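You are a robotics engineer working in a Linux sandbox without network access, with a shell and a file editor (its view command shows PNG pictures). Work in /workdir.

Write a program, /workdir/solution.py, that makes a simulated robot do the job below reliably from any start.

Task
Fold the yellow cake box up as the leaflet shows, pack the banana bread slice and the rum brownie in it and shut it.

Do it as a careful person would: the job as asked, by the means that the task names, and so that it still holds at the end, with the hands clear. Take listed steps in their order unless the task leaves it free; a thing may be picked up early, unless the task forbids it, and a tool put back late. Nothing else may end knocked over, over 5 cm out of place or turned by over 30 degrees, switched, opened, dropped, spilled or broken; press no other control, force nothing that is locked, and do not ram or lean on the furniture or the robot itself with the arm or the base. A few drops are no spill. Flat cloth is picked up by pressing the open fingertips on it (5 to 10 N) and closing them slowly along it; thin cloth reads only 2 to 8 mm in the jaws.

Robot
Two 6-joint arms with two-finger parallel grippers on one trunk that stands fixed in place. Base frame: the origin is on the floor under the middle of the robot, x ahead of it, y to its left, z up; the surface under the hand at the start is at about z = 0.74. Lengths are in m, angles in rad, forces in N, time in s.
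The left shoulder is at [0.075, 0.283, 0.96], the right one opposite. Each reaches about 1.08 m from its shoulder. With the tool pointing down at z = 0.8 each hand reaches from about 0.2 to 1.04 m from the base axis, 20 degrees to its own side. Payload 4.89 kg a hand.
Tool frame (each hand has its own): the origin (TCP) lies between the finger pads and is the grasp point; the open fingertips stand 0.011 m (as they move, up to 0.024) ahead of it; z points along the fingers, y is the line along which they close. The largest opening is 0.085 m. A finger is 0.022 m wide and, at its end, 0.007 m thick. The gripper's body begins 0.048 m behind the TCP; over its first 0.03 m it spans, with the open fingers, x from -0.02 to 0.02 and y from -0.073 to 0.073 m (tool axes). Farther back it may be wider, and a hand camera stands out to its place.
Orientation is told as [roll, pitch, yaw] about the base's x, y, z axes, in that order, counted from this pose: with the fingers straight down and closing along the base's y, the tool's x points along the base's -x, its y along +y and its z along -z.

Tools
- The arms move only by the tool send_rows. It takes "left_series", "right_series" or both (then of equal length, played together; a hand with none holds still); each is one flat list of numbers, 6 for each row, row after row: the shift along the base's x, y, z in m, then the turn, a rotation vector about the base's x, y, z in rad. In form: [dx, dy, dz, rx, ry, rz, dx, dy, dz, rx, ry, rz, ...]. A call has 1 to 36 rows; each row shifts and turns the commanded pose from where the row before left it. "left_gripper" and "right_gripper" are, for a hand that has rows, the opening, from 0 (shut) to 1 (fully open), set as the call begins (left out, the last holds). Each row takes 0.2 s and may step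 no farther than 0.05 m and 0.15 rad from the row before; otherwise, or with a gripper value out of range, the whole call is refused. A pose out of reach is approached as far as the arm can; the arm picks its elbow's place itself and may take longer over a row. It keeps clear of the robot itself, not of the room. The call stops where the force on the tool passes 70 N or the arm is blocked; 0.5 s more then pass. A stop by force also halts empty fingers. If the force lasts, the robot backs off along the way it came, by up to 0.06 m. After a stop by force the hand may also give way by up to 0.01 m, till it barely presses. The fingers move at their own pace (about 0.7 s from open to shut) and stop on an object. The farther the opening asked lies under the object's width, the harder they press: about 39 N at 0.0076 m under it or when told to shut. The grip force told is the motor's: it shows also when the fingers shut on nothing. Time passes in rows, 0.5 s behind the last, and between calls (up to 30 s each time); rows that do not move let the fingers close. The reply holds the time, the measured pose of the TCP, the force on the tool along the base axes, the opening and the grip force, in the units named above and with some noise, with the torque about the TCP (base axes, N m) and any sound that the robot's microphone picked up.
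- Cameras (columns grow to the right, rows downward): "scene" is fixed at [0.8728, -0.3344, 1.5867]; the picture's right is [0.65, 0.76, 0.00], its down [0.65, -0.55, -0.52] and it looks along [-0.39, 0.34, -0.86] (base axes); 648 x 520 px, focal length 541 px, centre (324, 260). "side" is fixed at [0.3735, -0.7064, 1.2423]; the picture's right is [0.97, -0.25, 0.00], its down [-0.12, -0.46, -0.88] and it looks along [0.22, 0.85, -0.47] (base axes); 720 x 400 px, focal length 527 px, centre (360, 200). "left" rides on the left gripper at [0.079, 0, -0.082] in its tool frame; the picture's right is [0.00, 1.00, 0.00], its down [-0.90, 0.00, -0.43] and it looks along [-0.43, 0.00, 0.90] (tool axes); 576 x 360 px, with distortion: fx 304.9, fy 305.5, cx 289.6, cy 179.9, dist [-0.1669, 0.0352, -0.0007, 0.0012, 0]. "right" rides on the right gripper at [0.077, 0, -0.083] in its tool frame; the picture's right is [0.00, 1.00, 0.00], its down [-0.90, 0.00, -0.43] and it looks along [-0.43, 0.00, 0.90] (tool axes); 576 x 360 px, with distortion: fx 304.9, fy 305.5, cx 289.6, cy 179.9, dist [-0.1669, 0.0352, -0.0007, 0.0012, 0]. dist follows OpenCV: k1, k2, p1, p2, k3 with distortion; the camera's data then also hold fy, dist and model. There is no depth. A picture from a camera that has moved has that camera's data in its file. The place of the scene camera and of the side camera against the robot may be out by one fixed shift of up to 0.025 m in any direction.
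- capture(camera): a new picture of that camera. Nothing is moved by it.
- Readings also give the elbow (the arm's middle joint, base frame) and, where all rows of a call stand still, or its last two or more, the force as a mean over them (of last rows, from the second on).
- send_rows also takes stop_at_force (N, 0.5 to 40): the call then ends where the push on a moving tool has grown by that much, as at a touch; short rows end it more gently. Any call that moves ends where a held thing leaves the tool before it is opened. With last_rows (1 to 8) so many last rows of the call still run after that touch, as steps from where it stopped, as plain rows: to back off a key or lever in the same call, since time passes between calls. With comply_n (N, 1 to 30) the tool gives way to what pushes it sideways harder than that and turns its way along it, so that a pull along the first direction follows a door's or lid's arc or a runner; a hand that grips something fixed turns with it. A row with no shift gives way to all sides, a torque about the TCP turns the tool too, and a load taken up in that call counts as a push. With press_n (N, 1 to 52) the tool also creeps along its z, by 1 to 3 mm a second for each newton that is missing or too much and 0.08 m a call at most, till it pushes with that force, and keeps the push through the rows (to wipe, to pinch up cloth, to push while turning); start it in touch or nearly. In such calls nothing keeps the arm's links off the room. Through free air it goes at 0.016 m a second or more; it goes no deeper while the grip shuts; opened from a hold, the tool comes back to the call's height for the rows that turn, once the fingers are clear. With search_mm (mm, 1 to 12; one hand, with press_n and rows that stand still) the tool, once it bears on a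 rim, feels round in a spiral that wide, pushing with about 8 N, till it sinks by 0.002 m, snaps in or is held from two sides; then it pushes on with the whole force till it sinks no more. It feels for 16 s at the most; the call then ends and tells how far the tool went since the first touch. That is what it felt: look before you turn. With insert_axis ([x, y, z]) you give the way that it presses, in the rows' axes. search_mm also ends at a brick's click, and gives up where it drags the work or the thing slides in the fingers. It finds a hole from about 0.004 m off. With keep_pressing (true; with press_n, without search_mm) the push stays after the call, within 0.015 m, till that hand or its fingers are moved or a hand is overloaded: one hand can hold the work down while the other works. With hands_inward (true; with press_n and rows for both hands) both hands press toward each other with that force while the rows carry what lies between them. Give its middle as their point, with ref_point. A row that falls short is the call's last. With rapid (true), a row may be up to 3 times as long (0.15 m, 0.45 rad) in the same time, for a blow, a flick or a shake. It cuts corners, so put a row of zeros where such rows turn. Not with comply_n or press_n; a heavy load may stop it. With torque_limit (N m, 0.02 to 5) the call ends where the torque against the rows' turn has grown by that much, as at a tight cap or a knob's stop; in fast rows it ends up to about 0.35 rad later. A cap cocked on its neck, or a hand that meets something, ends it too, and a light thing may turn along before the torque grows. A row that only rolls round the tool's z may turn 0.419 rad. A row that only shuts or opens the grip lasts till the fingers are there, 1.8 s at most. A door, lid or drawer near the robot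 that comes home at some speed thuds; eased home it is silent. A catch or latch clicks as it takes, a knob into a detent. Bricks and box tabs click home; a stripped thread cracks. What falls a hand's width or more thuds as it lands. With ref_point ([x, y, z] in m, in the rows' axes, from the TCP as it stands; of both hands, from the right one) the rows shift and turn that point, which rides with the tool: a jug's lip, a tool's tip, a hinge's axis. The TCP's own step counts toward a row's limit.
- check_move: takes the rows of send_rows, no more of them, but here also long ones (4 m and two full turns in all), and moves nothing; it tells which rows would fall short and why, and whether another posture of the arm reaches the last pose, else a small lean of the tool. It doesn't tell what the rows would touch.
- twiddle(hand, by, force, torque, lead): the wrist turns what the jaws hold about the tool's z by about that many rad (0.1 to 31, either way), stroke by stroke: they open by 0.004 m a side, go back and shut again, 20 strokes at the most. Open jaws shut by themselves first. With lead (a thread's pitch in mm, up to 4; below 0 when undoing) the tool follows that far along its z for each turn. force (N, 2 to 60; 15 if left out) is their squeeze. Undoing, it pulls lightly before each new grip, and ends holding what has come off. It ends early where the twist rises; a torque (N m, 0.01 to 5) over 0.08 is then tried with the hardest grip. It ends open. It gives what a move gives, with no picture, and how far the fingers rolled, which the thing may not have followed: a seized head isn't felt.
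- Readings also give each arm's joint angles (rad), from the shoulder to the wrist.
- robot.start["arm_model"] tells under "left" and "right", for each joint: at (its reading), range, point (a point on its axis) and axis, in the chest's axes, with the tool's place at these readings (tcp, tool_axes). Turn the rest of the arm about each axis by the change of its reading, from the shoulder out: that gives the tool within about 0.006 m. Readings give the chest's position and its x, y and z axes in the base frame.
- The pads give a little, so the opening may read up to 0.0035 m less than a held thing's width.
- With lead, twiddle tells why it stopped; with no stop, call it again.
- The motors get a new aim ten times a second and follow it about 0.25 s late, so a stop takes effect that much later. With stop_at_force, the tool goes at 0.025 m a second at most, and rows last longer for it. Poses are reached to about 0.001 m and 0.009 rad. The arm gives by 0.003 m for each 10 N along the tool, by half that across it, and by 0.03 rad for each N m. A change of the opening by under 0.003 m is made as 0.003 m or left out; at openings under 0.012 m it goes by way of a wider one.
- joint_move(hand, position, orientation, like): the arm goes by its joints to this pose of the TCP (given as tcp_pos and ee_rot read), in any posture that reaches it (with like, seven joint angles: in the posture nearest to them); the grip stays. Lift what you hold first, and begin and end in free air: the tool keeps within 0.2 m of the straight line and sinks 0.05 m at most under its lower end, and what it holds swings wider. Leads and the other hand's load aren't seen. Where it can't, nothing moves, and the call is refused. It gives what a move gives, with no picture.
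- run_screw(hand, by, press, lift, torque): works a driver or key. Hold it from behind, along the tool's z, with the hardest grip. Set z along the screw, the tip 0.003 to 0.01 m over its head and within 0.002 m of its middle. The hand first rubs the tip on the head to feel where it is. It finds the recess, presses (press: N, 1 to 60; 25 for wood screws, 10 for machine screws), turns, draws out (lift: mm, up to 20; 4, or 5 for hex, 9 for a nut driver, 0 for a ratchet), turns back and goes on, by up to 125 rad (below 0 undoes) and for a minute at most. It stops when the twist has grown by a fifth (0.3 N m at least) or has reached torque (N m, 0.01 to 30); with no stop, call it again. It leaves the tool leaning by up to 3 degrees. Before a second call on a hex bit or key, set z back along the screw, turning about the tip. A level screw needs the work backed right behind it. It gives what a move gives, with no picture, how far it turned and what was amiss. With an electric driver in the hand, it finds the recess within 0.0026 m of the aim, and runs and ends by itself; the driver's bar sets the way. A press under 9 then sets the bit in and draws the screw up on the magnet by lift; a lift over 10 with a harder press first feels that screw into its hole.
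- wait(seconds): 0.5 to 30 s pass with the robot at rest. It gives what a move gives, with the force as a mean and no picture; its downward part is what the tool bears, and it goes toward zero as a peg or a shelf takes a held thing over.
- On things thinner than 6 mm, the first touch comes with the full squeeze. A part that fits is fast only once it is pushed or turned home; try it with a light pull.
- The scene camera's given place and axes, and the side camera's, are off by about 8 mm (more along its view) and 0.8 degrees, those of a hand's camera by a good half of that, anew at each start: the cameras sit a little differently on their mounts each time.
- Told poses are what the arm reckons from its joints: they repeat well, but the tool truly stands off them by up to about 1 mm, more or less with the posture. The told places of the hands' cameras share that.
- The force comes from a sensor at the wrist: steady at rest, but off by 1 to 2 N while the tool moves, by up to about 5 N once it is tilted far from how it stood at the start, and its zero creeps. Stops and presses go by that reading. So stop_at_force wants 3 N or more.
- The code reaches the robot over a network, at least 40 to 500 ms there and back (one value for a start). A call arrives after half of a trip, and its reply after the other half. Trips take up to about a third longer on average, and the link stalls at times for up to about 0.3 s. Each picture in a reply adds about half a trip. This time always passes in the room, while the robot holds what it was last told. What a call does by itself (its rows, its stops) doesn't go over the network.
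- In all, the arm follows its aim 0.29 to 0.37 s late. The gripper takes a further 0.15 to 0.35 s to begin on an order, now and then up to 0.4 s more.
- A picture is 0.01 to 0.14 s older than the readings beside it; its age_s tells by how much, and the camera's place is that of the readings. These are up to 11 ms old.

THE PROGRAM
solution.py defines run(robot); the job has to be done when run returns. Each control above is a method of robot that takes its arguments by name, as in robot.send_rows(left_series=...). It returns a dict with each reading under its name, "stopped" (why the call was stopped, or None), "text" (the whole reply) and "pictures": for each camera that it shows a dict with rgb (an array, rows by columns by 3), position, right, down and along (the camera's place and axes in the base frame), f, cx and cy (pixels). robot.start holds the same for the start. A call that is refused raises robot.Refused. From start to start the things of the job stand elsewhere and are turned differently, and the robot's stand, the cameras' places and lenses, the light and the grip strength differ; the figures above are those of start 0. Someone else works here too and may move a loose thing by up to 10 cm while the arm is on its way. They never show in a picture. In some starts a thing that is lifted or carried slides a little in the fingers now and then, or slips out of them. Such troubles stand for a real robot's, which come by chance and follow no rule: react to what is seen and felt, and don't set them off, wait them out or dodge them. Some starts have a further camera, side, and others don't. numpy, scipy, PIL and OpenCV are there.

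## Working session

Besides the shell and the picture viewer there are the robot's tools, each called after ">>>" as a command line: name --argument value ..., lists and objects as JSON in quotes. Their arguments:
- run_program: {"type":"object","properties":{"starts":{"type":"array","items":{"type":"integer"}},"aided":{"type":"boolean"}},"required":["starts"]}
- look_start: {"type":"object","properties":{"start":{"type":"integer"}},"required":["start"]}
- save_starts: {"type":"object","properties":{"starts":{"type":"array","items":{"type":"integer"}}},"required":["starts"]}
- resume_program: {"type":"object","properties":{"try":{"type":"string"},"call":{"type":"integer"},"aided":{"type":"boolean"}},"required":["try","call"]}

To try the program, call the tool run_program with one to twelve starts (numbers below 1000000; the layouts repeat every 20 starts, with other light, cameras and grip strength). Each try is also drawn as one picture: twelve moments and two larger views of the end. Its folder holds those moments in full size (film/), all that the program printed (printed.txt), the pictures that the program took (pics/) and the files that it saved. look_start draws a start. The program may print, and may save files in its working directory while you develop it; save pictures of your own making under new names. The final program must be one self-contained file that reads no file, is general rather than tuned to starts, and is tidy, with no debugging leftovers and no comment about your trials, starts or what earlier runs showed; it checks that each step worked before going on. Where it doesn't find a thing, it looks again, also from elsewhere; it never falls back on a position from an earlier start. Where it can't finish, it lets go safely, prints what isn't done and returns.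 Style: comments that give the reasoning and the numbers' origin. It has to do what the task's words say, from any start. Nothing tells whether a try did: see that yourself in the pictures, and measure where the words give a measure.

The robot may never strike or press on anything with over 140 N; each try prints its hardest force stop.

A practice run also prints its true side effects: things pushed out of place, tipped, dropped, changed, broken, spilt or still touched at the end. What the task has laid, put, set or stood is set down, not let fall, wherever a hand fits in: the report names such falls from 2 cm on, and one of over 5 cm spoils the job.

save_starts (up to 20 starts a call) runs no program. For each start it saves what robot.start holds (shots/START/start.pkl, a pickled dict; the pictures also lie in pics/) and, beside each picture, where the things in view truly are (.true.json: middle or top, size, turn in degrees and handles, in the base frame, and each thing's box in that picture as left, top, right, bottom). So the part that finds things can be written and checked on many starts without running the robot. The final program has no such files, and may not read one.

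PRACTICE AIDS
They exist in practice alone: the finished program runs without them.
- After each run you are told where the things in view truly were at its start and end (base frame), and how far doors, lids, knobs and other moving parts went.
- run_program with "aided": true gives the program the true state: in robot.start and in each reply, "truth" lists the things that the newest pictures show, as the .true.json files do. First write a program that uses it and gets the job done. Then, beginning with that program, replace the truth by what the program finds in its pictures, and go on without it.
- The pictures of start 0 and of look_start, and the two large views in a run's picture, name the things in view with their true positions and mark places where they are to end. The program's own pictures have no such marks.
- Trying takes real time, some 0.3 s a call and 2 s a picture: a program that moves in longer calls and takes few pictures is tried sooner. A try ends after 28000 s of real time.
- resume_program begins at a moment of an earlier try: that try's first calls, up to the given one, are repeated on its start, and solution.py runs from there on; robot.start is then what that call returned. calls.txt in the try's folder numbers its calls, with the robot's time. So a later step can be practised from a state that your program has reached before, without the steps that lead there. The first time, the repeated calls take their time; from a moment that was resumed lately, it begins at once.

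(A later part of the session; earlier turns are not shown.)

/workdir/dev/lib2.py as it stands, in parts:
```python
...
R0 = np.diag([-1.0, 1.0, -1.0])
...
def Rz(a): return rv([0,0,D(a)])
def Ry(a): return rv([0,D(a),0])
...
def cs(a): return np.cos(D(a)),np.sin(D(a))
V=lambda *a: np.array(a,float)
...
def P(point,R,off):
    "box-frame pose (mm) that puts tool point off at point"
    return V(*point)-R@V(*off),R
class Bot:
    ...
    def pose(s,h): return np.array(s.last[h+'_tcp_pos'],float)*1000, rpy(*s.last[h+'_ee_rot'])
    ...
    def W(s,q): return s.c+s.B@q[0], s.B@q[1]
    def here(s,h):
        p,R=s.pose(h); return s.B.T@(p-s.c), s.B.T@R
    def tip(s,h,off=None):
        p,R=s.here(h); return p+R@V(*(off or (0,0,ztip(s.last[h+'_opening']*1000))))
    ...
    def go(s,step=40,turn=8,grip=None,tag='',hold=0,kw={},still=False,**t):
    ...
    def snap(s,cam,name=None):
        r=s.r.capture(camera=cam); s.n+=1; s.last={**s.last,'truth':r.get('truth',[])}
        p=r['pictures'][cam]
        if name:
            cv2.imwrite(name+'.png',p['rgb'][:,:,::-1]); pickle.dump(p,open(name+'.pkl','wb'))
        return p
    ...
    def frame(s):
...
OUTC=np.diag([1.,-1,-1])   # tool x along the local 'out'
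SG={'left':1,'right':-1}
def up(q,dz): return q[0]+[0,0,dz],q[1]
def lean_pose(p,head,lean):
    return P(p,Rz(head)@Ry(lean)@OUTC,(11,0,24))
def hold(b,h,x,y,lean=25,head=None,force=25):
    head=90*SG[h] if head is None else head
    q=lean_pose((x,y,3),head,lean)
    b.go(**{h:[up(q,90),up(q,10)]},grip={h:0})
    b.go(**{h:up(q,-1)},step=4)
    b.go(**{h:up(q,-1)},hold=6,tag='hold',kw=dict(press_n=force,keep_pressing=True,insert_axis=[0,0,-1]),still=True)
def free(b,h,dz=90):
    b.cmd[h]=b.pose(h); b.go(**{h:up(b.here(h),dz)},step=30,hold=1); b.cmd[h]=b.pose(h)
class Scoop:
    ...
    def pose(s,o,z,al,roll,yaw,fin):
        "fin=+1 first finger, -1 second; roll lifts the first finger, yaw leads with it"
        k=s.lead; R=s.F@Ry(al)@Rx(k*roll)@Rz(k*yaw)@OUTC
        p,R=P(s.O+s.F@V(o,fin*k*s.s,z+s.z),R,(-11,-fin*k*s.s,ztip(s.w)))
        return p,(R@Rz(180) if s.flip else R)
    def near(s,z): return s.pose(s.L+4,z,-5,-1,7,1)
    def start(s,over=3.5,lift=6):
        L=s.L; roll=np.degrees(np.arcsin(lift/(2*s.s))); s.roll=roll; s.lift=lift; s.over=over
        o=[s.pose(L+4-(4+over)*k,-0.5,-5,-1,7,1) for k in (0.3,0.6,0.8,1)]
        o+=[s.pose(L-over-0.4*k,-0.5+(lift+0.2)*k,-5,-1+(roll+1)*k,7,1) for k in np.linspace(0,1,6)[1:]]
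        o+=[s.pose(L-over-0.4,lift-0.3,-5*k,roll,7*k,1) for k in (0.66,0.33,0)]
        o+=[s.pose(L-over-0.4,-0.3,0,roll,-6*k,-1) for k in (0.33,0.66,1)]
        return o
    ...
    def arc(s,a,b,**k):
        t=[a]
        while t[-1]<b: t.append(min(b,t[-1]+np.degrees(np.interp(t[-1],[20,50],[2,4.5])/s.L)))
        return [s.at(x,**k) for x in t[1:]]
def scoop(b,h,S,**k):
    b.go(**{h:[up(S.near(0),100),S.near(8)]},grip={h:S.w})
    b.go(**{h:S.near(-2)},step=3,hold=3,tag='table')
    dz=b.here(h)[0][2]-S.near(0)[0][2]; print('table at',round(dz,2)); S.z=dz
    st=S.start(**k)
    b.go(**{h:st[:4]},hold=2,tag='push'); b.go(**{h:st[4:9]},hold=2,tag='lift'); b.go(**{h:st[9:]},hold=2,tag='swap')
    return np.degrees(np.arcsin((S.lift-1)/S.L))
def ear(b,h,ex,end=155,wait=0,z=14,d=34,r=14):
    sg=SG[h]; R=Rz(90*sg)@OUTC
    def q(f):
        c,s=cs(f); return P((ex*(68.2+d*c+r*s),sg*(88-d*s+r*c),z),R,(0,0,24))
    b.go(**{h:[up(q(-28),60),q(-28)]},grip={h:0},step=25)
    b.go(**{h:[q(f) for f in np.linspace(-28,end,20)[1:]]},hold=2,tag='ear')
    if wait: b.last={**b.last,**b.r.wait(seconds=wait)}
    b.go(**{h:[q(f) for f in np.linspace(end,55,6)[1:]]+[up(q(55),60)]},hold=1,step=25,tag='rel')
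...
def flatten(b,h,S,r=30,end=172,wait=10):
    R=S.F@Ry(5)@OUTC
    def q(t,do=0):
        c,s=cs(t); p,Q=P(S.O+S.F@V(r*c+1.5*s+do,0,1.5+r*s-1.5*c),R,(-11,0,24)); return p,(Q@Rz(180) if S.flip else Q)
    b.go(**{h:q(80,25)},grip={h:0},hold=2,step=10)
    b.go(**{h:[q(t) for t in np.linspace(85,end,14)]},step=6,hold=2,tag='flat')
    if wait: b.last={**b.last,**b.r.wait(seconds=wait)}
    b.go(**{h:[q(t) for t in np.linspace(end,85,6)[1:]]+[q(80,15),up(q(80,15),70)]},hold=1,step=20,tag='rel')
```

>>> resume_program --try "031_start7" --call 156 --aided true

```text
start 7: the program ran to its end; ended at 547 s after 51 calls; force stops 0; side effects: none; picture: runs/032_start7/film.png
truly, at the start (base frame, m): yellow cake box middle [0.56, -0.007, 0.741], turned -87.0 degrees; banana bread slice middle [0.641, 0.279, 0.757], turned -108.0 degrees; yellow cake box inside top [0.562, -0.006, 0.743], turned -87.0 degrees; rum brownie middle [0.61, -0.298, 0.758], turned 121.0 degrees; white cake board middle [0.61, -0.298, 0.744], turned 117.0 degrees; yellow cake box right back ear middle [0.659, -0.111, 0.741], turned to 0.0 degrees (shut 90.0, open 0.0); yellow cake box right side middle [0.566, -0.116, 0.741], turned to 0.0 degrees (shut 90.0, open 0.0); yellow cake box right lid wing middle [0.751, -0.096, 0.741], turned to 0.0 degrees (shut 90.0, open 0.0); yellow cake box right front ear middle [0.469, -0.12, 0.741], turned to -0.0 degrees (shut 90.0, open 0.0); yellow cake box left side middle [0.555, 0.102, 0.741], turned to 0.0 degrees (shut 90.0, open 0.0); yellow cake box left front ear middle [0.458, 0.098, 0.741], turned to -0.0 degrees (shut 90.0, open 0.0); yellow cake box left back ear middle [0.649, 0.107, 0.741], turned to 0.0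 degrees (shut 90.0, open 0.0); green cake board middle [0.641, 0.279, 0.744], turned -104.0 degrees; yellow cake box back wall middle [0.655, -0.002, 0.741], turned to -0.0 degrees (shut 90.0, open 0.0); yellow cake box front wall middle [0.466, -0.011, 0.741], turned to -0.0 degrees (shut 90.0, open 0.0); yellow cake box lid middle [0.743, 0.002, 0.741], turned to 0.0 degrees (shut 90.0, open 0.0)
truly, at the end (base frame, m): yellow cake box middle [0.567, -0.004, 0.742], turned -88.0 degrees; banana bread slice middle [0.641, 0.279, 0.757], turned -108.0 degrees; yellow cake box inside top [0.568, -0.004, 0.743], turned -88.0 degrees; rum brownie middle [0.61, -0.298, 0.758], turned 121.0 degrees; yellow cake box lid flap middle [0.834, 0.006, 0.743], turned to 4.1 degrees (shut 90.0, open 0.0); yellow cake box lid middle [0.75, 0.003, 0.741], turned to 0.0 degrees (shut 90.0, open 0.0); yellow cake box left lid wing middle [0.749, 0.096, 0.754], turned to 47.0 degrees (shut 90.0, open 0.0); yellow cake box back wall middle [0.661, -0.001, 0.742], turned to -0.0 degrees (shut 90.0, open 0.0); box leaflet middle [1.012, -0.071, 0.873], turned -90.0 degrees; yellow cake box left back ear middle [0.631, 0.059, 0.764], turned to 93.1 degrees (shut 90.0, open 0.0); yellow cake box right lid wing middle [0.756, -0.091, 0.754], turned to 46.3 degrees (shut 90.0, open 0.0); yellow cake box right back ear middle [0.636, -0.063, 0.764], turned to 93.4 degrees (shut 90.0, open 0.0); yellow cake box left side middle [0.563, 0.082, 0.764], turned to 89.6 degrees (shut 90.0, open 0.0); yellow cake box right side middle [0.57, -0.091, 0.764], turned to 89.6 degrees (shut 90.0, open 0.0); yellow cake box wall top middle [0.498, -0.007, 0.786], turned to 91.9 degrees (shut 90.0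, open 0.0); yellow cake box inner wall middle [0.502, -0.007, 0.764], turned to 87.1 degrees (shut 90.0, open 0.0)
truly, parts that move: yellow cake box right back ear turns from 90 (shut) to 0 (open) degrees: 0 at the start, 0 to 93.5 on the way, 93.4 at the end; yellow cake box right side turns from 90 (shut) to 0 (open) degrees: 0 at the start, 0 to 89.7 on the way, 89.6 at the end; yellow cake box right lid wing turns from 90 (shut) to 0 (open) degrees: 0 at the start, 0 to 97.4 on the way, 46.3 at the end; yellow cake box right front ear turns from 90 (shut) to 0 (open) degrees: -0 at the start, -0 to 90 on the way, 89.6 at the end; yellow cake box left side turns from 90 (shut) to 0 (open) degrees: 0 at the start, 0 to 89.7 on the way, 89.6 at the end; yellow cake box left front ear turns from 90 (shut) to 0 (open) degrees: -0 at the start, -0 to -0 on the way, -0 at the end; yellow cake box left back ear turns from 90 (shut) to 0 (open) degrees: 0 at the start, 0 to 93.3 on the way, 93.1 at the end; yellow cake box back wall turns from 90 (shut) to 0 (open) degrees: -0 at the start, -0.1 to 0.4 on the way, -0 at the end
frame [566.7  -5.5 740. ] 2.92
[6] hold l tip=(185 10 6) e=(-0.3 0.2 0.2) F=(-7.1 0.3 20.9) op=0/23 | IW=87 LBE=93 LS=90 RBE=93 RS=90 WT=92
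[8] table r tip=(197 -137 1) e=(0.6 0.3 1.6) F=(0.1 -0.7 4.5) op=30/0 | 
table at -0.42
[9] push r tip=(197 -132 1) e=(0.0 -2.7 0.3) F=(0.1 -6.0 2.3) op=30/0 | 
[10] lift r tip=(197 -132 4) e=(0.5 -2.4 0.2) F=(2.5 -8.1 0.4) op=30/0 | RLW=9
[11] swap r tip=(194 -132 3) e=(0.6 -2.3 0.6) F=(2.6 -6.4 2.0) op=30/0 | 
[12] arc r tip=(195 -91 26) e=(-0.0 -1.3 0.3) F=(-0.2 -5.6 1.5) op=30/1 | RLW=97
[13] back r tip=(195 -115 19) e=(-0.1 -0.2 -0.7) F=(2.2 -0.6 -0.5) op=30/0 | RLW=51
[15] flat r tip=(195 -63 6) e=(0.3 0.2 0.1) F=(1.0 -0.6 0.9) op=0/24 | RLW=48
[16] rel r tip=(195 -115 100) e=(-0.1 0.1 0.2) F=(1.2 -1.0 -0.8) op=0/24 | RLW=46
[22] hold r tip=(185 -10 6) e=(0.4 0.0 -0.2) F=(-5.6 -2.2 20.2) op=0/23 | 
[24] table l tip=(197 137 1) e=(0.2 -0.3 1.9) F=(-1.2 1.1 3.8) op=30/0 | 
table at -0.12
[25] push l tip=(197 132 2) e=(0.5 1.9 0.8) F=(-0.3 4.2 1.7) op=30/0 | 
[26] lift l tip=(197 131 4) e=(0.3 1.8 -0.0) F=(2.0 6.0 -0.1) op=30/0 | LLW=8
[27] swap l tip=(194 131 3) e=(0.6 1.7 1.0) F=(1.1 5.2 2.0) op=30/0 | LLW=3
[28] arc l tip=(196 91 27) e=(0.5 1.0 0.8) F=(-3.2 3.8 1.9) op=30/0 | LLW=95
[29] back l tip=(195 114 20) e=(0.3 -0.6 -0.0) F=(-1.3 -0.8 -0.1) op=30/0 | LLW=50
[31] flat l tip=(195 64 6) e=(0.2 0.2 -0.4) F=(-0.7 0.7 -0.1) op=0/26 | LLW=47
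[32] rel l tip=(195 115 99) e=(0.2 -0.1 -0.5) F=(-1.2 -0.1 -0.4) op=0/26 | 
[38] hold l tip=(175 5 6) e=(-0.4 0.3 0.0) F=(-7.7 1.3 20.9) op=0/22 | 
[40] table r tip=(303 1 1) e=(-0.2 -0.6 1.3) F=(0.8 -0.0 3.6) op=30/0 | 
table at -0.72
[41] push r tip=(300 1 1) e=(4.4 -0.7 0.9) F=(14.9 1.3 0.8) op=30/0 | 
[42] lift r tip=(300 1 4) e=(4.0 -0.8 0.6) F=(13.7 2.4 -1.2) op=30/0 | LF=10
[43] swap r tip=(299 -2 3) e=(3.9 -1.1 1.3) F=(13.7 0.8 0.9) op=30/0 | 
[44] arc r tip=(297 -4 3) e=(37.5 -7.1 -20.3) F=(15.2 -0.9 1.3) op=30/0 | LF=14
[45] back r tip=(297 -4 3) e=(6.5 -7.0 -11.9) F=(16.2 0.6 0.5) op=30/0 |
```

```bash
cd /workdir && sed -i 's/b.go(\*\*{h:q(80,25)},grip={h:0},hold=2,step=10)/b.go(**{h:[up(q(35,22),60),q(35,22)]},grip={h:0},hold=1,step=20)/; s/np.linspace(85,end,14)\]},step=6/np.linspace(40,end,18)]},step=6/' dev/lib2.py && cat > dev/e20.py <<'E'
def run(robot):
    b=Bot(robot); b.snap('side'); b.frame()
    for h,o in (('right','left'),('left','right')):
        sg=SG[h]; S=Scoop(90*sg,(195,82*sg,0),38,w=30,lead=-sg)
        b.go(**{h:up(S.near(0),130),o:up(lean_pose((185,-30*sg,3),-90*sg,22),130)},grip={h:0,o:0})
        hold(b,o,185,-30*sg,22)
        flatten(b,h,S)
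        free(b,o,110)
    S=Scoop(0,(249.6,-30,0),36.4,w=30,flip=True)
    b.go(right=up(S.near(0),130),left=up(lean_pose((180,40,3),90,18),130),grip={'right':30})
    hold(b,'left',180,40,18)
    t=scoop(b,'right',S)
    b.go(right=S.arc(t,100),hold=1,tag='arc')
    b.go(right=S.arc(35,100)[::-2],hold=1,tag='back')
    b.go(right=up(b.here('right'),80)); free(b,'left',110)
    b.snap('side','s3'); b.snap('scene','s4')
E
cat dev/lib2.py dev/e20.py > solution.py; tail -1 runs/032_start7/calls.txt
```

```text
207 546.7 s capture
```

>>> resume_program --try "032_start7" --call 207 --aided true

```text
start 7: the program ran to its end; ended at 634 s after 34 calls; force stops 0; side effects: none; picture: runs/033_start7/film.png
truly, at the start (base frame, m): yellow cake box middle [0.56, -0.007, 0.741], turned -87.0 degrees; banana bread slice middle [0.641, 0.279, 0.757], turned -108.0 degrees; yellow cake box inside top [0.562, -0.006, 0.743], turned -87.0 degrees; rum brownie middle [0.61, -0.298, 0.758], turned 121.0 degrees; white cake board middle [0.61, -0.298, 0.744], turned 117.0 degrees; yellow cake box right back ear middle [0.659, -0.111, 0.741], turned to 0.0 degrees (shut 90.0, open 0.0); yellow cake box right side middle [0.566, -0.116, 0.741], turned to 0.0 degrees (shut 90.0, open 0.0); yellow cake box right lid wing middle [0.751, -0.096, 0.741], turned to 0.0 degrees (shut 90.0, open 0.0); yellow cake box right front ear middle [0.469, -0.12, 0.741], turned to -0.0 degrees (shut 90.0, open 0.0); yellow cake box left side middle [0.555, 0.102, 0.741], turned to 0.0 degrees (shut 90.0, open 0.0); yellow cake box left front ear middle [0.458, 0.098, 0.741], turned to -0.0 degrees (shut 90.0, open 0.0); yellow cake box left back ear middle [0.649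, 0.107, 0.741], turned to 0.0 degrees (shut 90.0, open 0.0); green cake board middle [0.641, 0.279, 0.744], turned -104.0 degrees; yellow cake box back wall middle [0.655, -0.002, 0.741], turned to -0.0 degrees (shut 90.0, open 0.0); yellow cake box front wall middle [0.466, -0.011, 0.741], turned to -0.0 degrees (shut 90.0, open 0.0); yellow cake box lid middle [0.743, 0.002, 0.741], turned to 0.0 degrees (shut 90.0, open 0.0)
truly, at the end (base frame, m): yellow cake box middle [0.566, -0.002, 0.742], turned -89.0 degrees; banana bread slice middle [0.641, 0.279, 0.757], turned -108.0 degrees; yellow cake box inside top [0.568, -0.002, 0.743], turned -89.0 degrees; rum brownie middle [0.61, -0.298, 0.758], turned 121.0 degrees; yellow cake box lid flap middle [0.834, 0.004, 0.743], turned to 4.7 degrees (shut 90.0, open 0.0); yellow cake box left lid wing middle [0.75, 0.081, 0.758], turned to 101.6 degrees (shut 90.0, open 0.0); yellow cake box lid middle [0.749, 0.002, 0.741], turned to 0.0 degrees (shut 90.0, open 0.0); box leaflet middle [1.012, -0.071, 0.873], turned -90.0 degrees; yellow cake box right lid wing middle [0.754, -0.076, 0.758], turned to 101.3 degrees (shut 90.0, open 0.0); yellow cake box left back ear middle [0.631, 0.061, 0.764], turned to 93.1 degrees (shut 90.0, open 0.0); yellow cake box back wall middle [0.66, 0.0, 0.742], turned to -0.0 degrees (shut 90.0, open 0.0); yellow cake box right back ear middle [0.634, -0.062, 0.764], turned to 93.3 degrees (shut 90.0, open 0.0); yellow cake box left side middle [0.564, 0.084, 0.764], turned to 89.6 degrees (shut 90.0, open 0.0); yellow cake box right side middle [0.568, -0.089, 0.764], turned to 89.6 degrees (shut 90.0, open 0.0); yellow cake box wall top middle [0.497, -0.004, 0.786], turned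 to 91.9 degrees (shut 90.0, open 0.0); yellow cake box inner wall middle [0.501, -0.004, 0.764], turned to 87.2 degrees (shut 90.0, open 0.0)
truly, parts that move: yellow cake box right back ear turns from 90 (shut) to 0 (open) degrees: 0 at the start, 0 to 93.4 on the way, 93.3 at the end; yellow cake box right side turns from 90 (shut) to 0 (open) degrees: 0 at the start, 0 to 89.7 on the way, 89.6 at the end; yellow cake box right lid wing turns from 90 (shut) to 0 (open) degrees: 0 at the start, 0 to 169 on the way, 101.3 at the end; yellow cake box right front ear turns from 90 (shut) to 0 (open) degrees: -0 at the start, -0 to 89.6 on the way, 89.6 at the end; yellow cake box left side turns from 90 (shut) to 0 (open) degrees: 0 at the start, 0 to 89.7 on the way, 89.6 at the end; yellow cake box left front ear turns from 90 (shut) to 0 (open) degrees: -0 at the start, -0 to 89.6 on the way, 89.6 at the end; yellow cake box left back ear turns from 90 (shut) to 0 (open) degrees: 0 at the start, 0 to 93.2 on the way, 93.1 at the end; yellow cake box back wall turns from 90 (shut) to 0 (open) degrees: -0 at the start, -0.1 to -0 on the way, -0 at the end
frame [566.6  -4.4 740. ] 2.29
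[5] hold l tip=(185 20 6) e=(-0.1 -0.1 0.0) F=(-8.2 1.0 20.8) op=0/23 | IW=87 LBE=93 LF=4 LFE=90 LLW=47 LS=90 RBE=93 RLW=46 RS=90
[7] flat r tip=(195 -63 7) e=(-0.1 0.2 1.2) F=(-0.1 -2.1 3.7) op=0/23 | RLW=168
[8] rel r tip=(195 -114 100) e=(-0.1 0.1 -0.0) F=(0.5 0.6 0.1) op=0/27 | RLW=101
[13] hold r tip=(184 -20 6) e=(-0.8 -0.3 -0.3) F=(-4.5 -2.1 20.6) op=0/23 | RFE=90
[15] flat l tip=(195 63 8) e=(0.1 -0.7 1.4) F=(-1.8 2.2 3.4) op=0/24 | LLW=169
[16] rel l tip=(195 115 100) e=(0.2 0.0 -0.0) F=(0.1 0.2 -0.3) op=0/27 | LLW=102
[21] hold l tip=(180 29 6) e=(0.2 -0.6 0.3) F=(-7.9 0.9 21.2) op=0/23 | 
[23] table r tip=(303 -29 1) e=(-0.1 -0.4 1.6) F=(0.3 -0.3 4.6) op=30/0 | 
table at -0.42
[24] push r tip=(300 -30 1) e=(3.9 -1.2 0.7) F=(12.9 1.5 1.3) op=30/0 | 
[25] lift r tip=(299 -30 4) e=(3.0 -1.3 0.3) F=(11.5 1.3 -0.8) op=30/0 | LF=14
[26] swap r tip=(297 -33 3) e=(2.3 -0.9 0.7) F=(8.6 0.1 1.2) op=30/0 | 
[27] arc r tip=(295 -33 4) e=(36.9 -6.4 -20.5) F=(8.8 -1.1 2.9) op=30/0 | LF=16 box=[-1.  1.  0.],-1,0
[28] back r tip=(295 -34 4) e=(6.0 -6.2 -12.2) F=(10.0 -0.7 2.3) op=30/0 | box=[-1.  2.  0.],-1,0
```

```bash
cd /workdir && sed -n 228,241p runs/033_start7/calls.txt && cat > dev/e21.py <<'E'
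def run(robot):
    b=Bot(robot); print(b.last['text'][:1200]); b.snap('side','s1'); b.frame()
    S=Scoop(0,(249.6,-30,0),36.4,w=30,flip=True); S.start(); S.z=-0.4
    p,R=b.pose('right'); rows=[]
    for q in S.arc(8,100):
        q,Q=b.W(q); rows+=list((q-p)/1000)+list(Rot.from_matrix(Q@R.T).as_rotvec()); p,R=q,Q
    print(len(rows)//6); print(robot.check_move(right_series=[float(x) for x in rows[:216]])['text'][:1500])
E
cat dev/lib2.py dev/e21.py > solution.py
```

```text
228 614.0 s send_rows
229 615.4 s send_rows
230 617.6 s send_rows
231 619.1 s send_rows
232 621.3 s send_rows
233 623.3 s send_rows
234 625.5 s send_rows
235 627.8 s send_rows
236 629.2 s send_rows
237 630.4 s send_rows
238 631.6 s send_rows
239 633.6 s send_rows
240 633.7 s capture
241 634.0 s capture
```

>>> resume_program --try "033_start7" --call 233 --aided true

```text
start 7: the program ran to its end; ended at 624 s after 2 calls; force stops 0; side effects: cake box lid is still touched; cake box flap is still touched; picture: runs/034_start7/film.png
truly, at the start (base frame, m): yellow cake box middle [0.56, -0.007, 0.741], turned -87.0 degrees; banana bread slice middle [0.641, 0.279, 0.757], turned -108.0 degrees; yellow cake box inside top [0.562, -0.006, 0.743], turned -87.0 degrees; rum brownie middle [0.61, -0.298, 0.758], turned 121.0 degrees; white cake board middle [0.61, -0.298, 0.744], turned 117.0 degrees; yellow cake box right back ear middle [0.659, -0.111, 0.741], turned to 0.0 degrees (shut 90.0, open 0.0); yellow cake box right side middle [0.566, -0.116, 0.741], turned to 0.0 degrees (shut 90.0, open 0.0); yellow cake box right lid wing middle [0.751, -0.096, 0.741], turned to 0.0 degrees (shut 90.0, open 0.0); yellow cake box right front ear middle [0.469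, -0.12, 0.741], turned to -0.0 degrees (shut 90.0, open 0.0); yellow cake box left side middle [0.555, 0.102, 0.741], turned to 0.0 degrees (shut 90.0, open 0.0); yellow cake box left front ear middle [0.458, 0.098, 0.741], turned to -0.0 degrees (shut 90.0, open 0.0); yellow cake box left back ear middle [0.649, 0.107, 0.741], turned to 0.0 degrees (shut 90.0, open 0.0); green cake board middle [0.641, 0.279, 0.744], turned -104.0 degrees; yellow cake box back wall middle [0.655, -0.002, 0.741], turned to -0.0 degrees (shut 90.0, open 0.0); yellow cake box front wall middle [0.466, -0.011, 0.741], turned to -0.0 degrees (shut 90.0, open 0.0); yellow cake box lid middle [0.743, 0.002, 0.741], turned to 0.0 degrees (shut 90.0, open 0.0)
truly, at the end (base frame, m): yellow cake box middle [0.567, -0.004, 0.742], turned -88.0 degrees; banana bread slice middle [0.641, 0.279, 0.757], turned -108.0 degrees; yellow cake box inside top [0.569, -0.004, 0.743], turned -88.0 degrees; rum brownie middle [0.61, -0.298, 0.758], turned 121.0 degrees; yellow cake box left lid wing middle [0.75, 0.081, 0.758], turned to 101.6 degrees (shut 90.0, open 0.0); yellow cake box lid middle [0.75, 0.003, 0.741], turned to 0.0 degrees (shut 90.0, open 0.0); yellow cake box lid flap middle [0.834, 0.006, 0.743], turned to 4.2 degrees (shut 90.0, open 0.0); yellow cake box back wall middle [0.661, -0.001, 0.741], turned to -0.0 degrees (shut 90.0, open 0.0); yellow cake box left back ear middle [0.631, 0.06, 0.764], turned to 93.1 degrees (shut 90.0, open 0.0); yellow cake box right lid wing middle [0.756, -0.076, 0.758], turned to 101.3 degrees (shut 90.0, open 0.0); yellow cake box right back ear middle [0.636, -0.063, 0.764], turned to 93.3 degrees (shut 90.0, open 0.0); box leaflet middle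 [1.012, -0.071, 0.873], turned -90.0 degrees; yellow cake box left side middle [0.564, 0.082, 0.764], turned to 89.6 degrees (shut 90.0, open 0.0); yellow cake box right side middle [0.57, -0.091, 0.764], turned to 89.6 degrees (shut 90.0, open 0.0); yellow cake box inner wall middle [0.502, -0.007, 0.764], turned to 87.2 degrees (shut 90.0, open 0.0); yellow cake box wall top middle [0.498, -0.007, 0.786], turned to 91.9 degrees (shut 90.0, open 0.0)
truly, parts that move: yellow cake box right back ear turns from 90 (shut) to 0 (open) degrees: 0 at the start, 0 to 93.4 on the way, 93.3 at the end; yellow cake box right side turns from 90 (shut) to 0 (open) degrees: 0 at the start, 0 to 89.6 on the way, 89.6 at the end; yellow cake box right lid wing turns from 90 (shut) to 0 (open) degrees: 0 at the start, 0 to 169 on the way, 101.3 at the end; yellow cake box right front ear turns from 90 (shut) to 0 (open) degrees: -0 at the start, -0 to -0 on the way, -0 at the end; yellow cake box left side turns from 90 (shut) to 0 (open) degrees: 0 at the start, 0 to 89.6 on the way, 89.6 at the end; yellow cake box left front ear turns from 90 (shut) to 0 (open) degrees: -0 at the start, -0 to -0 on the way, -0 at the end; yellow cake box left back ear turns from 90 (shut) to 0 (open) degrees: 0 at the start, 0 to 93.1 on the way, 93.1 at the end; yellow cake box back wall turns from 90 (shut) to 0 (open) degrees: -0 at the start, -0 to -0 on the way, -0 at the end
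clock: 623.3
left_tcp_pos: [0.7453, 0.0391, 0.7684]
left_ee_rot: [0.0, -0.319, -1.534]
left_ft_force: [-9.5, 0.3, 25.1]
left_mean force: [-9.42, 0.54, 25.03]
left_still pressing with: 25
left_wrist_torque: [0.2, -0.04, 0.1]
left_opening: 0.0
left_grip_force: 23.3
left_joint angles: [0.239, 0.881, 0.0, 1.354, 2.323, 1.264, -1.281]
left_elbow: [0.377, 0.335, 1.231]
right_tcp_pos: [0.865, -0.0218, 0.7647]
right_ee_rot: [-0.031, -0.094, 0.159]
right_ft_force: [13.1, 2.0, 1.1]
right_mean force: [12.79, 2.02, 1.28]
right_wrist_torque: [0.04, -0.13, -0.27]
right_opening: 0.03
right_grip_force: 0.1
right_joint angles: [0.321, 1.197, 0.0, 0.681, 1.965, 1.618, 0.162]
right_elbow: [0.4329, -0.2881, 1.115]
right joints allow a turn about the tool's z of: [2.793, -3.142]
chest position: [-0.0005, -0.0001, 0.9601]
chest axes: [[1.0, 0.0, 0.0006], [0.0, 1.0, 0.0], [-0.0006, 0.0, 1.0]]
frame [566.8  -4.3 740. ] 2.17
18
right hand would fall short: row 4, 5, 6, 7, 8, 9, 10, 11, 12, 13, 14, 15, 16 (row 4: joint 3 at its end (1 is at the shoulder); short by 0.005 m and 0.122 rad; another posture of the arm reaches the last pose)
```

```bash
cd /workdir
python3 - <<'E'
import pickle,numpy as np
np.set_printoptions(precision=4,suppress=True,linewidth=160)
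for s in (0,7):
    d=pickle.load(open(f'shots/{s}/start.pkl','rb'))
    m=d['arm_model']
    for h in (('left','right') if s==0 else ('right',)):
        print(s,h,{k:(v if k!='joints' else None) for k,v in m[h].items()} if isinstance(m[h],dict) else m[h])
        if isinstance(m[h],dict):
            for j in m[h].get('joints',[]): print('  ',j)
for s in range(20):
    d=pickle.load(open(f'shots/{s}/start.pkl','rb'))
    print(s,d['chest position'],d['left_tcp_pos'],d['right_tcp_pos'],d['left_ee_rot'],list(d['pictures']))
E
```

```text
0 left {'at': [-0.11083, 0.34261, 0.0, 1.40045, 1.74376, 1.57027, -0.111], 'range': [[-2.96706, 2.96706], [-1.65806, 1.95477], [0.0, 0.0], [0.03491, 2.86234], [-1.15192, 4.76475], [-2.96706, 2.96706], [-3.05433, 3.05433]], 'point': [[0.06, 0.42, 0.0], [0.0753, 0.2828, 0.0], [0.0753, 0.2828, 0.0], [0.2027, 0.4288, 0.4003], [0.5865, 0.4716, 0.3331], [0.6006, 0.3454, 0.3331], [0.7, 0.3564, 0.2331]], 'axis': [[0.0, 0.0, -1.0], [-0.1107, 0.9939, 0.0], [0.0, 0.0, 0.0], [-0.1107, 0.9939, 0.0], [0.1107, -0.9939, 0.0], [0.9939, 0.1107, 0.0005], [-0.0006, 0.0005, 1.0]], 'slides': [False, False, False, False, False, False, False], 'tcp': [0.7001, 0.3563, 0.0911], 'tool_axes': [[-1.0, 0.0, -0.0006], [0.0, 1.0, -0.0005], [0.0006, -0.0005, -1.0]]}
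0 right {'at': [0.09756, -0.05742, 0.0, 1.81514, 1.75772, 1.57097, 0.09704], 'range': [[-2.96706, 2.96706], [-1.65806, 1.95477], [0.0, 0.0], [0.03491, 2.86234], [-1.15192, 4.76475], [-2.96706, 2.96706], [-3.05433, 3.05433]], 'point': [[0.06, -0.42, 0.0], [0.0466, -0.2827, 0.0], [0.0466, -0.2827, 0.0], [0.0351, -0.4154, 0.4243], [0.4184, -0.3779, 0.3514], [0.406, -0.2515, 0.3514], [0.5055, -0.2418, 0.2514]], 'axis': [[0.0, 0.0, 1.0], [-0.0974, 0.9952, 0.0], [0.0, 0.0, 0.0], [-0.0974, 0.9952, 0.0], [0.0974, -0.9952, 0.0], [-0.9952, -0.0974, 0.0001], [-0.0001, -0.0002, -1.0]], 'slides': [False, False, False, False, False, False, False], 'tcp': [0.5055, -0.2418, 0.1094], 'tool_axes': [[-1.0, -0.0006, 0.0001], [-0.0006, 1.0, -0.0002], [-0.0001, -0.0002, -1.0]]}
7 right {'at': [0.04294, 0.22201, 0.0, 1.63031, 1.85162, 1.5708, 0.04311], 'range': [[-2.96706, 2.96706], [-1.65806, 1.95477], [0.0, 0.0], [0.03491, 2.86234], [-1.15192, 4.76475], [-2.96706, 2.96706], [-3.05433, 3.05433]], 'point': [[0.06, -0.42, 0.0], [0.0541, -0.2821, 0.0], [0.0541, -0.2821, 0.0], [0.1532, -0.409, 0.4146], [0.5294, -0.3928, 0.3057], [0.5239, -0.2659, 0.3057], [0.6238, -0.2616, 0.2056]], 'axis': [[0.0, 0.0, 1.0], [-0.043, 0.9991, 0.0], [0.0, 0.0, 0.0], [-0.043, 0.9991, 0.0], [0.043, -0.9991, 0.0], [-0.9991, -0.043, 0.0007], [-0.0007, 0.0, -1.0]], 'slides': [False, False, False, False, False, False, False], 'tcp': [0.6237, -0.2616, 0.0636], 'tool_axes': [[-1.0, 0.0001, 0.0007], [0.0001, 1.0, 0.0], [-0.0007, 0.0, -1.0]]}
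0 [0.0, 0.0001, 0.9599] [0.7002, 0.3563, 1.0512] [0.5056, -0.2419, 1.0693] [0.0, 0.0, 0.0] ['scene', 'right', 'left', 'side']
1 [-0.0001, -0.0002, 0.9603] [0.5451, 0.1303, 1.0054] [0.6756, -0.311, 0.995] [0.0, 0.0, 0.002] ['scene', 'right', 'left', 'side']
2 [-0.0001, 0.0001, 0.96] [0.6754, 0.2333, 1.0045] [0.6763, -0.2995, 1.077] [0.0, 0.0, 0.002] ['scene', 'right', 'left', 'side']
3 [-0.0, -0.0002, 0.96] [0.5241, 0.1985, 1.0788] [0.5301, -0.182, 1.0506] [-0.002, 0.0, 0.0] ['scene', 'right', 'left', 'side']
4 [-0.0001, 0.0, 0.9601] [0.5494, 0.1113, 1.0768] [0.6431, -0.4051, 1.017] [0.0, 0.0, 0.0] ['scene', 'right', 'left', 'side']
5 [0.0001, 0.0001, 0.96] [0.6888, 0.4016, 1.0121] [0.6217, -0.2183, 0.989] [0.0, 0.0, 0.0] ['scene', 'right', 'left', 'side']
6 [-0.0001, 0.0001, 0.9603] [0.5652, 0.2654, 1.0533] [0.5896, -0.2755, 1.0649] [0.0, 0.0, 0.0] ['scene', 'right', 'left', 'side']
7 [0.0, -0.0001, 0.9601] [0.531, 0.1776, 1.0906] [0.6238, -0.2615, 1.0236] [0.0, 0.0, -0.001] ['scene', 'right', 'left', 'side']
8 [-0.0001, 0.0, 0.96] [0.5032, 0.2461, 1.0831] [0.5453, -0.1297, 1.0655] [0.0, 0.002, 0.0] ['scene', 'right', 'left', 'side']
9 [0.0, 0.0, 0.96] [0.5252, 0.195, 1.0328] [0.5239, -0.2817, 1.0185] [0.0, 0.0, 0.0] ['scene', 'right', 'left', 'side']
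10 [0.0002, 0.0001, 0.9599] [0.5473, 0.1204, 1.0535] [0.4631, -0.3711, 1.0831] [0.0, 0.0, 0.0] ['scene', 'right', 'left', 'side']
11 [-0.0002, 0.0001, 0.96] [0.5327, 0.1746, 1.0669] [0.5262, -0.1933, 1.088] [0.0, 0.0, 0.0] ['scene', 'right', 'left', 'side']
12 [0.0, 0.0001, 0.96] [0.6159, 0.385, 1.0213] [0.6071, -0.1711, 1.0229] [0.0, 0.0, 0.0] ['scene', 'right', 'left', 'side']
13 [0.0, -0.0, 0.9598] [0.5626, 0.2219, 1.0477] [0.6814, -0.3528, 1.0494] [0.0, 0.0, 0.002] ['scene', 'right', 'left', 'side']
14 [-0.0003, -0.0001, 0.9602] [0.5779, 0.3637, 0.988] [0.5877, -0.1532, 1.0042] [-0.002, 0.0, 0.003] ['scene', 'right', 'left', 'side']
15 [-0.0001, 0.0, 0.9601] [0.6005, 0.1285, 1.0508] [0.5703, -0.4184, 1.0818] [0.0, 0.0, 0.0] ['scene', 'right', 'left', 'side']
16 [0.0001, 0.0, 0.9601] [0.6802, 0.3283, 1.0661] [0.5258, -0.1939, 1.0812] [0.0, 0.0, 0.0] ['scene', 'right', 'left', 'side']
17 [0.0001, 0.0, 0.9601] [0.6252, 0.3262, 1.0643] [0.616, -0.255, 1.0103] [0.0, 0.0, 0.0] ['scene', 'right', 'left', 'side']
18 [0.0, -0.0, 0.9602] [0.5955, 0.2883, 1.0568] [0.707, -0.2774, 1.0048] [0.0, 0.0, 0.0] ['scene', 'right', 'left', 'side']
19 [0.0, 0.0002, 0.9599] [0.5603, 0.0099, 1.0709] [0.5756, -0.4516, 1.0848] [0.0, -0.002, 0.0] ['scene', 'right', 'left', 'side']
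```

```bash
cd /workdir && cat >> dev/lib2.py <<'E'
def v(a): return V(*cs(a))
BH=V(71.7,1.5)
def onlid(bw,ld,d): return BH+45*v(bw)+d*v(bw+ld)+1.5*v(bw+ld-90)
def Bp(bw,ld,d=122,al=10,Y=-30,do=0):
    "closed finger behind the lid, camera toward the robot"
    T=bw+ld
    p=onlid(bw,ld,d) if T>=90-al else onlid(bw,ld,133)-11*v(90-al)
    return P((p[0]+do,Y,p[1]),Ry(al)@R0,(11,0,24))
E
cat > dev/e22.py <<'E'
def run(robot):
    b=Bot(robot); b.snap('side'); b.frame()
    S=Scoop(0,(249.6,-30,0),36.4,w=30,flip=True)
    t=scoop(b,'right',S)
    b.go(right=S.arc(t,100,amax=3),hold=1,tag='arc')
    b.go(right=S.arc(35,100,amax=3)[::-2],hold=1,tag='back')
    q=b.here('right'); b.go(right=(q[0]+[15,0,0],q[1]),grip={'right':0}); free(b,'left',110)
    b.go(left=up(lean_pose((-10,12,3),90,25),120)); hold(b,'left',-10,12,25)
    S=Scoop(0,(71.7,-30,0),192,w=0,flip=True); S.start(); S.roll=0
    b.go(right=S.arc(9,75,amax=5)[::2],hold=1,tag='raise')
    b.go(right=S.arc(30,75,amax=5)[::-3],hold=1,tag='back')
    b.go(right=[Bp(25,0,do=25,al=5)]+[Bp(a,a/9,al=5) for a in np.linspace(25,90,10)],hold=2,tag='bw')
    b.snap('side','s1')
    b.go(right=[Bp(a,0,al=5) for a in np.linspace(85,38,6)],hold=1,tag='back')
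    free(b,'left',110)
    R=Ry(-25)@Rz(90)@Ry(20)@OUTC; q=P((-68,78,48),R,(11,3,24))
    b.go(left=[up(q,70),up(q,10)]); b.go(left=up(q,-1),step=4)
    b.go(left=up(q,-1),hold=6,tag='hold',kw=dict(press_n=25,keep_pressing=True,insert_axis=[0,0,-1]),still=True)
    b.go(right=[Bp(a,a/18,al=5) for a in np.linspace(40,90,8)],hold=1,tag='bw')
    for ld in (20,35,50,62):
        b.go(right=Bp(90,ld,100 if ld>20 else 122),step=12,hold=2,tag=f'lid{ld}')
    b.snap('side','s2'); b.snap('scene','s3')
E
cat dev/lib2.py dev/e22.py > solution.py
```

```text
(no output)
```

>>> resume_program --try "033_start7" --call 228 --aided true

```text
start 7: the program ran to its end; ended at 678 s after 31 calls; force stops 0; side effects: cake box roll is still touched; picture: runs/035_start7/film.png
truly, at the start (base frame, m): yellow cake box middle [0.56, -0.007, 0.741], turned -87.0 degrees; banana bread slice middle [0.641, 0.279, 0.757], turned -108.0 degrees; yellow cake box inside top [0.562, -0.006, 0.743], turned -87.0 degrees; rum brownie middle [0.61, -0.298, 0.758], turned 121.0 degrees; white cake board middle [0.61, -0.298, 0.744], turned 117.0 degrees; yellow cake box right back ear middle [0.659, -0.111, 0.741], turned to 0.0 degrees (shut 90.0, open 0.0); yellow cake box right side middle [0.566, -0.116, 0.741], turned to 0.0 degrees (shut 90.0, open 0.0); yellow cake box right lid wing middle [0.751, -0.096, 0.741], turned to 0.0 degrees (shut 90.0, open 0.0); yellow cake box right front ear middle [0.469, -0.12, 0.741], turned to -0.0 degrees (shut 90.0, open 0.0); yellow cake box left side middle [0.555, 0.102, 0.741], turned to 0.0 degrees (shut 90.0, open 0.0); yellow cake box left front ear middle [0.458, 0.098, 0.741], turned to -0.0 degrees (shut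 90.0, open 0.0); yellow cake box left back ear middle [0.649, 0.107, 0.741], turned to 0.0 degrees (shut 90.0, open 0.0); green cake board middle [0.641, 0.279, 0.744], turned -104.0 degrees; yellow cake box back wall middle [0.655, -0.002, 0.741], turned to -0.0 degrees (shut 90.0, open 0.0); yellow cake box front wall middle [0.466, -0.011, 0.741], turned to -0.0 degrees (shut 90.0, open 0.0); yellow cake box lid middle [0.743, 0.002, 0.741], turned to 0.0 degrees (shut 90.0, open 0.0)
truly, at the end (base frame, m): yellow cake box middle [0.561, -0.005, 0.742], turned -88.0 degrees; banana bread slice middle [0.641, 0.279, 0.757], turned -108.0 degrees; yellow cake box inside top [0.563, -0.004, 0.743], turned -88.0 degrees; rum brownie middle [0.61, -0.298, 0.758], turned 121.0 degrees; yellow cake box wall top middle [0.494, -0.007, 0.786], turned to 92.8 degrees (shut 90.0, open 0.0); yellow cake box left side middle [0.558, 0.082, 0.764], turned to 89.6 degrees (shut 90.0, open 0.0); yellow cake box front wall middle [0.49, -0.007, 0.764], turned to 90.6 degrees (shut 90.0, open 0.0); yellow cake box inner wall middle [0.497, -0.007, 0.764], turned to 87.2 degrees (shut 90.0, open 0.0); yellow cake box right side middle [0.565, -0.091, 0.764], turned to 89.6 degrees (shut 90.0, open 0.0); yellow cake box right back ear middle [0.63, -0.063, 0.764], turned to 93.3 degrees (shut 90.0, open 0.0); yellow cake box left back ear middle [0.626, 0.059, 0.764], turned to 93.1 degrees (shut 90.0, open 0.0); yellow cake box back wall middle [0.656, -0.001, 0.742], turned to -0.0 degrees (shut 90.0, open 0.0); yellow cake box right lid wing middle [0.75, -0.076, 0.758], turned to 101.3 degrees (shut 90.0, open 0.0); yellow cake box lid middle [0.745, 0.002, 0.742], turned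 to -0.0 degrees (shut 90.0, open 0.0); yellow cake box left lid wing middle [0.744, 0.081, 0.758], turned to 101.6 degrees (shut 90.0, open 0.0); green cake board middle [0.641, 0.279, 0.744], turned -104.0 degrees
truly, parts that move: yellow cake box right back ear turns from 90 (shut) to 0 (open) degrees: 0 at the start, 0 to 93.4 on the way, 93.3 at the end; yellow cake box right side turns from 90 (shut) to 0 (open) degrees: 0 at the start, 0 to 89.6 on the way, 89.6 at the end; yellow cake box right lid wing turns from 90 (shut) to 0 (open) degrees: 0 at the start, 0 to 169 on the way, 101.3 at the end; yellow cake box right front ear turns from 90 (shut) to 0 (open) degrees: -0 at the start, -0 to -0 on the way, -0 at the end; yellow cake box left side turns from 90 (shut) to 0 (open) degrees: 0 at the start, 0 to 89.6 on the way, 89.6 at the end; yellow cake box left front ear turns from 90 (shut) to 0 (open) degrees: -0 at the start, -0 to -0 on the way, -0 at the end; yellow cake box left back ear turns from 90 (shut) to 0 (open) degrees: 0 at the start, 0 to 93.1 on the way, 93.1 at the end; yellow cake box back wall turns from 90 (shut) to 0 (open) degrees: -0 at the start, -0 to -0 on the way, -0 at the end
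frame [567.   -4.3 740. ] 2.17
[3] table r tip=(303 -29 1) e=(0.2 0.0 1.4) F=(-0.4 -0.4 3.9) op=30/0 | IW=87 LBE=93 LF=4 LLW=102 LS=90 RBE=93 RLW=101 RS=90 WT=92
table at -0.62
[4] push r tip=(296 -29 1) e=(0.5 -0.1 0.8) F=(1.2 -0.6 0.2) op=30/0 | box=[-4.  0.  0.],-0,0
[5] lift r tip=(295 -29 4) e=(-0.5 -0.4 0.2) F=(1.5 0.0 0.4) op=30/0 | box=[-5.  1.  0.],-0,0
[6] swap r tip=(295 -31 3) e=(0.1 0.2 1.0) F=(-0.3 -0.4 4.5) op=30/0 | box=[-5.  1.  0.],-0,0
[7] arc r tip=(258 -30 26) e=(0.3 -0.4 0.0) F=(0.8 -1.0 0.4) op=30/0 | box=[-6.  1.  0.],-0,0
[8] back r tip=(285 -30 18) e=(-0.4 0.3 -0.4) F=(-0.4 -0.1 1.1) op=30/0 | box=[-6.  1.  0.],-0,0
[14] hold l tip=(-11 3 7) e=(-0.8 0.7 0.3) F=(-6.4 1.2 21.4) op=0/23 | FW=89 box=[-6.  1. -0.],-0,0
[16] raise r tip=(133 -30 176) e=(0.1 -0.0 -0.4) F=(0.5 -0.5 1.3) op=0/26 | box=[-6.  1. -0.],-0,0
[17] back r tip=(243 -30 93) e=(-0.0 0.1 -0.2) F=(0.2 -0.6 1.7) op=0/27 | box=[-6.  1. -0.],-0,0
[18] bw r tip=(63 -30 166) e=(-0.4 -0.2 0.0) F=(0.1 0.0 1.3) op=0/27 | box=[-6.  1. -0.],-0,0
[20] back r tip=(223 -30 98) e=(0.0 0.3 0.0) F=(0.4 -0.6 1.5) op=0/26 | box=[-6.  1. -0.],-0,0
[24] hold l tip=(-71 67 51) e=(1.3 -0.6 1.6) F=(-0.8 1.9 22.0) op=0/26 | FW=91 box=[-6.  1.  0.],-0,0
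[25] bw r tip=(73 -30 167) e=(-0.2 -0.1 -0.5) F=(0.6 -0.1 1.3) op=0/27 | box=[-6.  1.  0.],-0,0
[26] lid20 r tip=(42 -29 161) e=(0.2 0.5 1.0) F=(0.0 -0.3 1.6) op=0/26 | box=[-6.  1.  0.],-0,0
[27] lid35 r tip=(26 -30 127) e=(0.2 -0.5 -0.2) F=(-0.0 -0.2 1.9) op=0/27 | box=[-6.  1.  0.],-0,0
[28] lid50 r tip=(6 -30 110) e=(-0.5 0.0 -0.2) F=(0.1 -0.4 1.4) op=0/26 | box=[-6. -0.  0.],-0,0
[29] lid62 r tip=(-5 -30 93) e=(0.1 0.3 0.3) F=(-0.3 -0.4 1.9) op=0/26 | box=[-6. -0.  0.],-0,0
```

```bash
cd /workdir && cat > dev/e21.py <<'E'
def run(robot):
    b=Bot(robot); print(b.last['text'][:420]); b.snap('side','s1'); b.frame()
    print(b.tip('left',(11,0,24)))
    r=robot.wait(seconds=1); print(r['text'][:300])
E
cat dev/lib2.py dev/e21.py > solution.py; sed -n 225,230p runs/033_start7/calls.txt
```

```text
225 607.7 s send_rows
226 609.5 s send_rows
227 612.5 s send_rows
228 614.0 s send_rows
229 615.4 s send_rows
230 617.6 s send_rows
```

>>> resume_program --try "033_start7" --call 228 --aided true

```text
start 7: the program ran to its end; ended at 616 s after 2 calls; force stops 0; side effects: none; picture: runs/036_start7/film.png
truly, at the start (base frame, m): yellow cake box middle [0.56, -0.007, 0.741], turned -87.0 degrees; banana bread slice middle [0.641, 0.279, 0.757], turned -108.0 degrees; yellow cake box inside top [0.562, -0.006, 0.743], turned -87.0 degrees; rum brownie middle [0.61, -0.298, 0.758], turned 121.0 degrees; white cake board middle [0.61, -0.298, 0.744], turned 117.0 degrees; yellow cake box right back ear middle [0.659, -0.111, 0.741], turned to 0.0 degrees (shut 90.0, open 0.0); yellow cake box right side middle [0.566, -0.116, 0.741], turned to 0.0 degrees (shut 90.0, open 0.0); yellow cake box right lid wing middle [0.751, -0.096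, 0.741], turned to 0.0 degrees (shut 90.0, open 0.0); yellow cake box right front ear middle [0.469, -0.12, 0.741], turned to -0.0 degrees (shut 90.0, open 0.0); yellow cake box left side middle [0.555, 0.102, 0.741], turned to 0.0 degrees (shut 90.0, open 0.0); yellow cake box left front ear middle [0.458, 0.098, 0.741], turned to -0.0 degrees (shut 90.0, open 0.0); yellow cake box left back ear middle [0.649, 0.107, 0.741], turned to 0.0 degrees (shut 90.0, open 0.0); green cake board middle [0.641, 0.279, 0.744], turned -104.0 degrees; yellow cake box back wall middle [0.655, -0.002, 0.741], turned to -0.0 degrees (shut 90.0, open 0.0); yellow cake box front wall middle [0.466, -0.011, 0.741], turned to -0.0 degrees (shut 90.0, open 0.0); yellow cake box lid middle [0.743, 0.002, 0.741], turned to 0.0 degrees (shut 90.0, open 0.0)
truly, at the end (base frame, m): yellow cake box middle [0.567, -0.004, 0.742], turned -88.0 degrees; banana bread slice middle [0.641, 0.279, 0.757], turned -108.0 degrees; yellow cake box inside top [0.569, -0.004, 0.743], turned -88.0 degrees; rum brownie middle [0.61, -0.298, 0.758], turned 121.0 degrees; yellow cake box left lid wing middle [0.75, 0.081, 0.758], turned to 101.6 degrees (shut 90.0, open 0.0); yellow cake box lid middle [0.75, 0.003, 0.741], turned to 0.0 degrees (shut 90.0, open 0.0); yellow cake box back wall middle [0.661, -0.001, 0.742], turned to -0.0 degrees (shut 90.0, open 0.0); yellow cake box lid flap middle [0.835, 0.006, 0.743], turned to 4.1 degrees (shut 90.0, open 0.0); yellow cake box left back ear middle [0.631, 0.059, 0.764], turned to 93.1 degrees (shut 90.0, open 0.0); yellow cake box right lid wing middle [0.756, -0.076, 0.758], turned to 101.3 degrees (shut 90.0, open 0.0); yellow cake box right back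 ear middle [0.636, -0.063, 0.764], turned to 93.4 degrees (shut 90.0, open 0.0); box leaflet middle [1.012, -0.071, 0.873], turned -90.0 degrees; yellow cake box left side middle [0.564, 0.082, 0.764], turned to 89.6 degrees (shut 90.0, open 0.0); yellow cake box right side middle [0.57, -0.091, 0.764], turned to 89.6 degrees (shut 90.0, open 0.0); yellow cake box inner wall middle [0.502, -0.007, 0.764], turned to 87.2 degrees (shut 90.0, open 0.0); yellow cake box wall top middle [0.499, -0.007, 0.786], turned to 91.9 degrees (shut 90.0, open 0.0)
truly, parts that move: yellow cake box right back ear turns from 90 (shut) to 0 (open) degrees: 0 at the start, 0 to 93.4 on the way, 93.4 at the end; yellow cake box right side turns from 90 (shut) to 0 (open) degrees: 0 at the start, 0 to 89.6 on the way, 89.6 at the end; yellow cake box right lid wing turns from 90 (shut) to 0 (open) degrees: 0 at the start, 0 to 101.3 on the way, 101.3 at the end; yellow cake box right front ear turns from 90 (shut) to 0 (open) degrees: -0 at the start, -0 to -0 on the way, -0 at the end; yellow cake box left side turns from 90 (shut) to 0 (open) degrees: 0 at the start, 0 to 89.6 on the way, 89.6 at the end; yellow cake box left front ear turns from 90 (shut) to 0 (open) degrees: -0 at the start, -0 to -0 on the way, -0 at the end; yellow cake box left back ear turns from 90 (shut) to 0 (open) degrees: 0 at the start, 0 to 93.1 on the way, 93.1 at the end; yellow cake box back wall turns from 90 (shut) to 0 (open) degrees: -0 at the start, -0 to -0 on the way, -0 at the end
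clock: 614.0
left_tcp_pos: [0.7454, 0.0392, 0.7792]
left_ee_rot: [0.002, -0.312, -1.534]
left_ft_force: [-1.6, 0.5, 0.3]
left_wrist_torque: [-0.07, -0.21, 0.09]
left_opening: 0.0
left_grip_force: 26.3
left_joint angles: [0.243, 0.864, 0.0, 1.353, 2.306, 1.272, -1.278]
left_elbow: [0.372, 0.3361, 1.2361]
right_tcp_pos: [0.8685, -0.0208, 0.8953]
right_ee_rot: [-0.026, -0.084, 0.159]
right_ft_force: [0.9, -0.2, 0.4]
rig
frame [567.   -4.3 740. ] 2.17
[179.9  39.9  13. ]
clock: 616.0
left_tcp_pos: [0.7453, 0.0392, 0.7791]
left_ee_rot: [0.002, -0.311, -1.534]
left_ft_force: [-1.6, 0.5, -0.5]
left_mean force: [-1.6, 0.36, -0.27]
left_wrist_torque: [-0.1, -0.21, 0.08]
left_opening: 0.0
left_grip_force: 26.5
left_joint angles: [0.243, 0.864, 0.0, 1.353, 2.307, 1.272, -1
```

```bash
cd /workdir && sed -i 's/b.last={\*\*b.last,\*\*b.r.wait(seconds=wait)}/b.last={**b.last,**b.r.wait(seconds=wait)}; b.n+=1/' dev/lib2.py && cat dev/lib2.py dev/e22.py > solution.py
```

```text
(no output)
```

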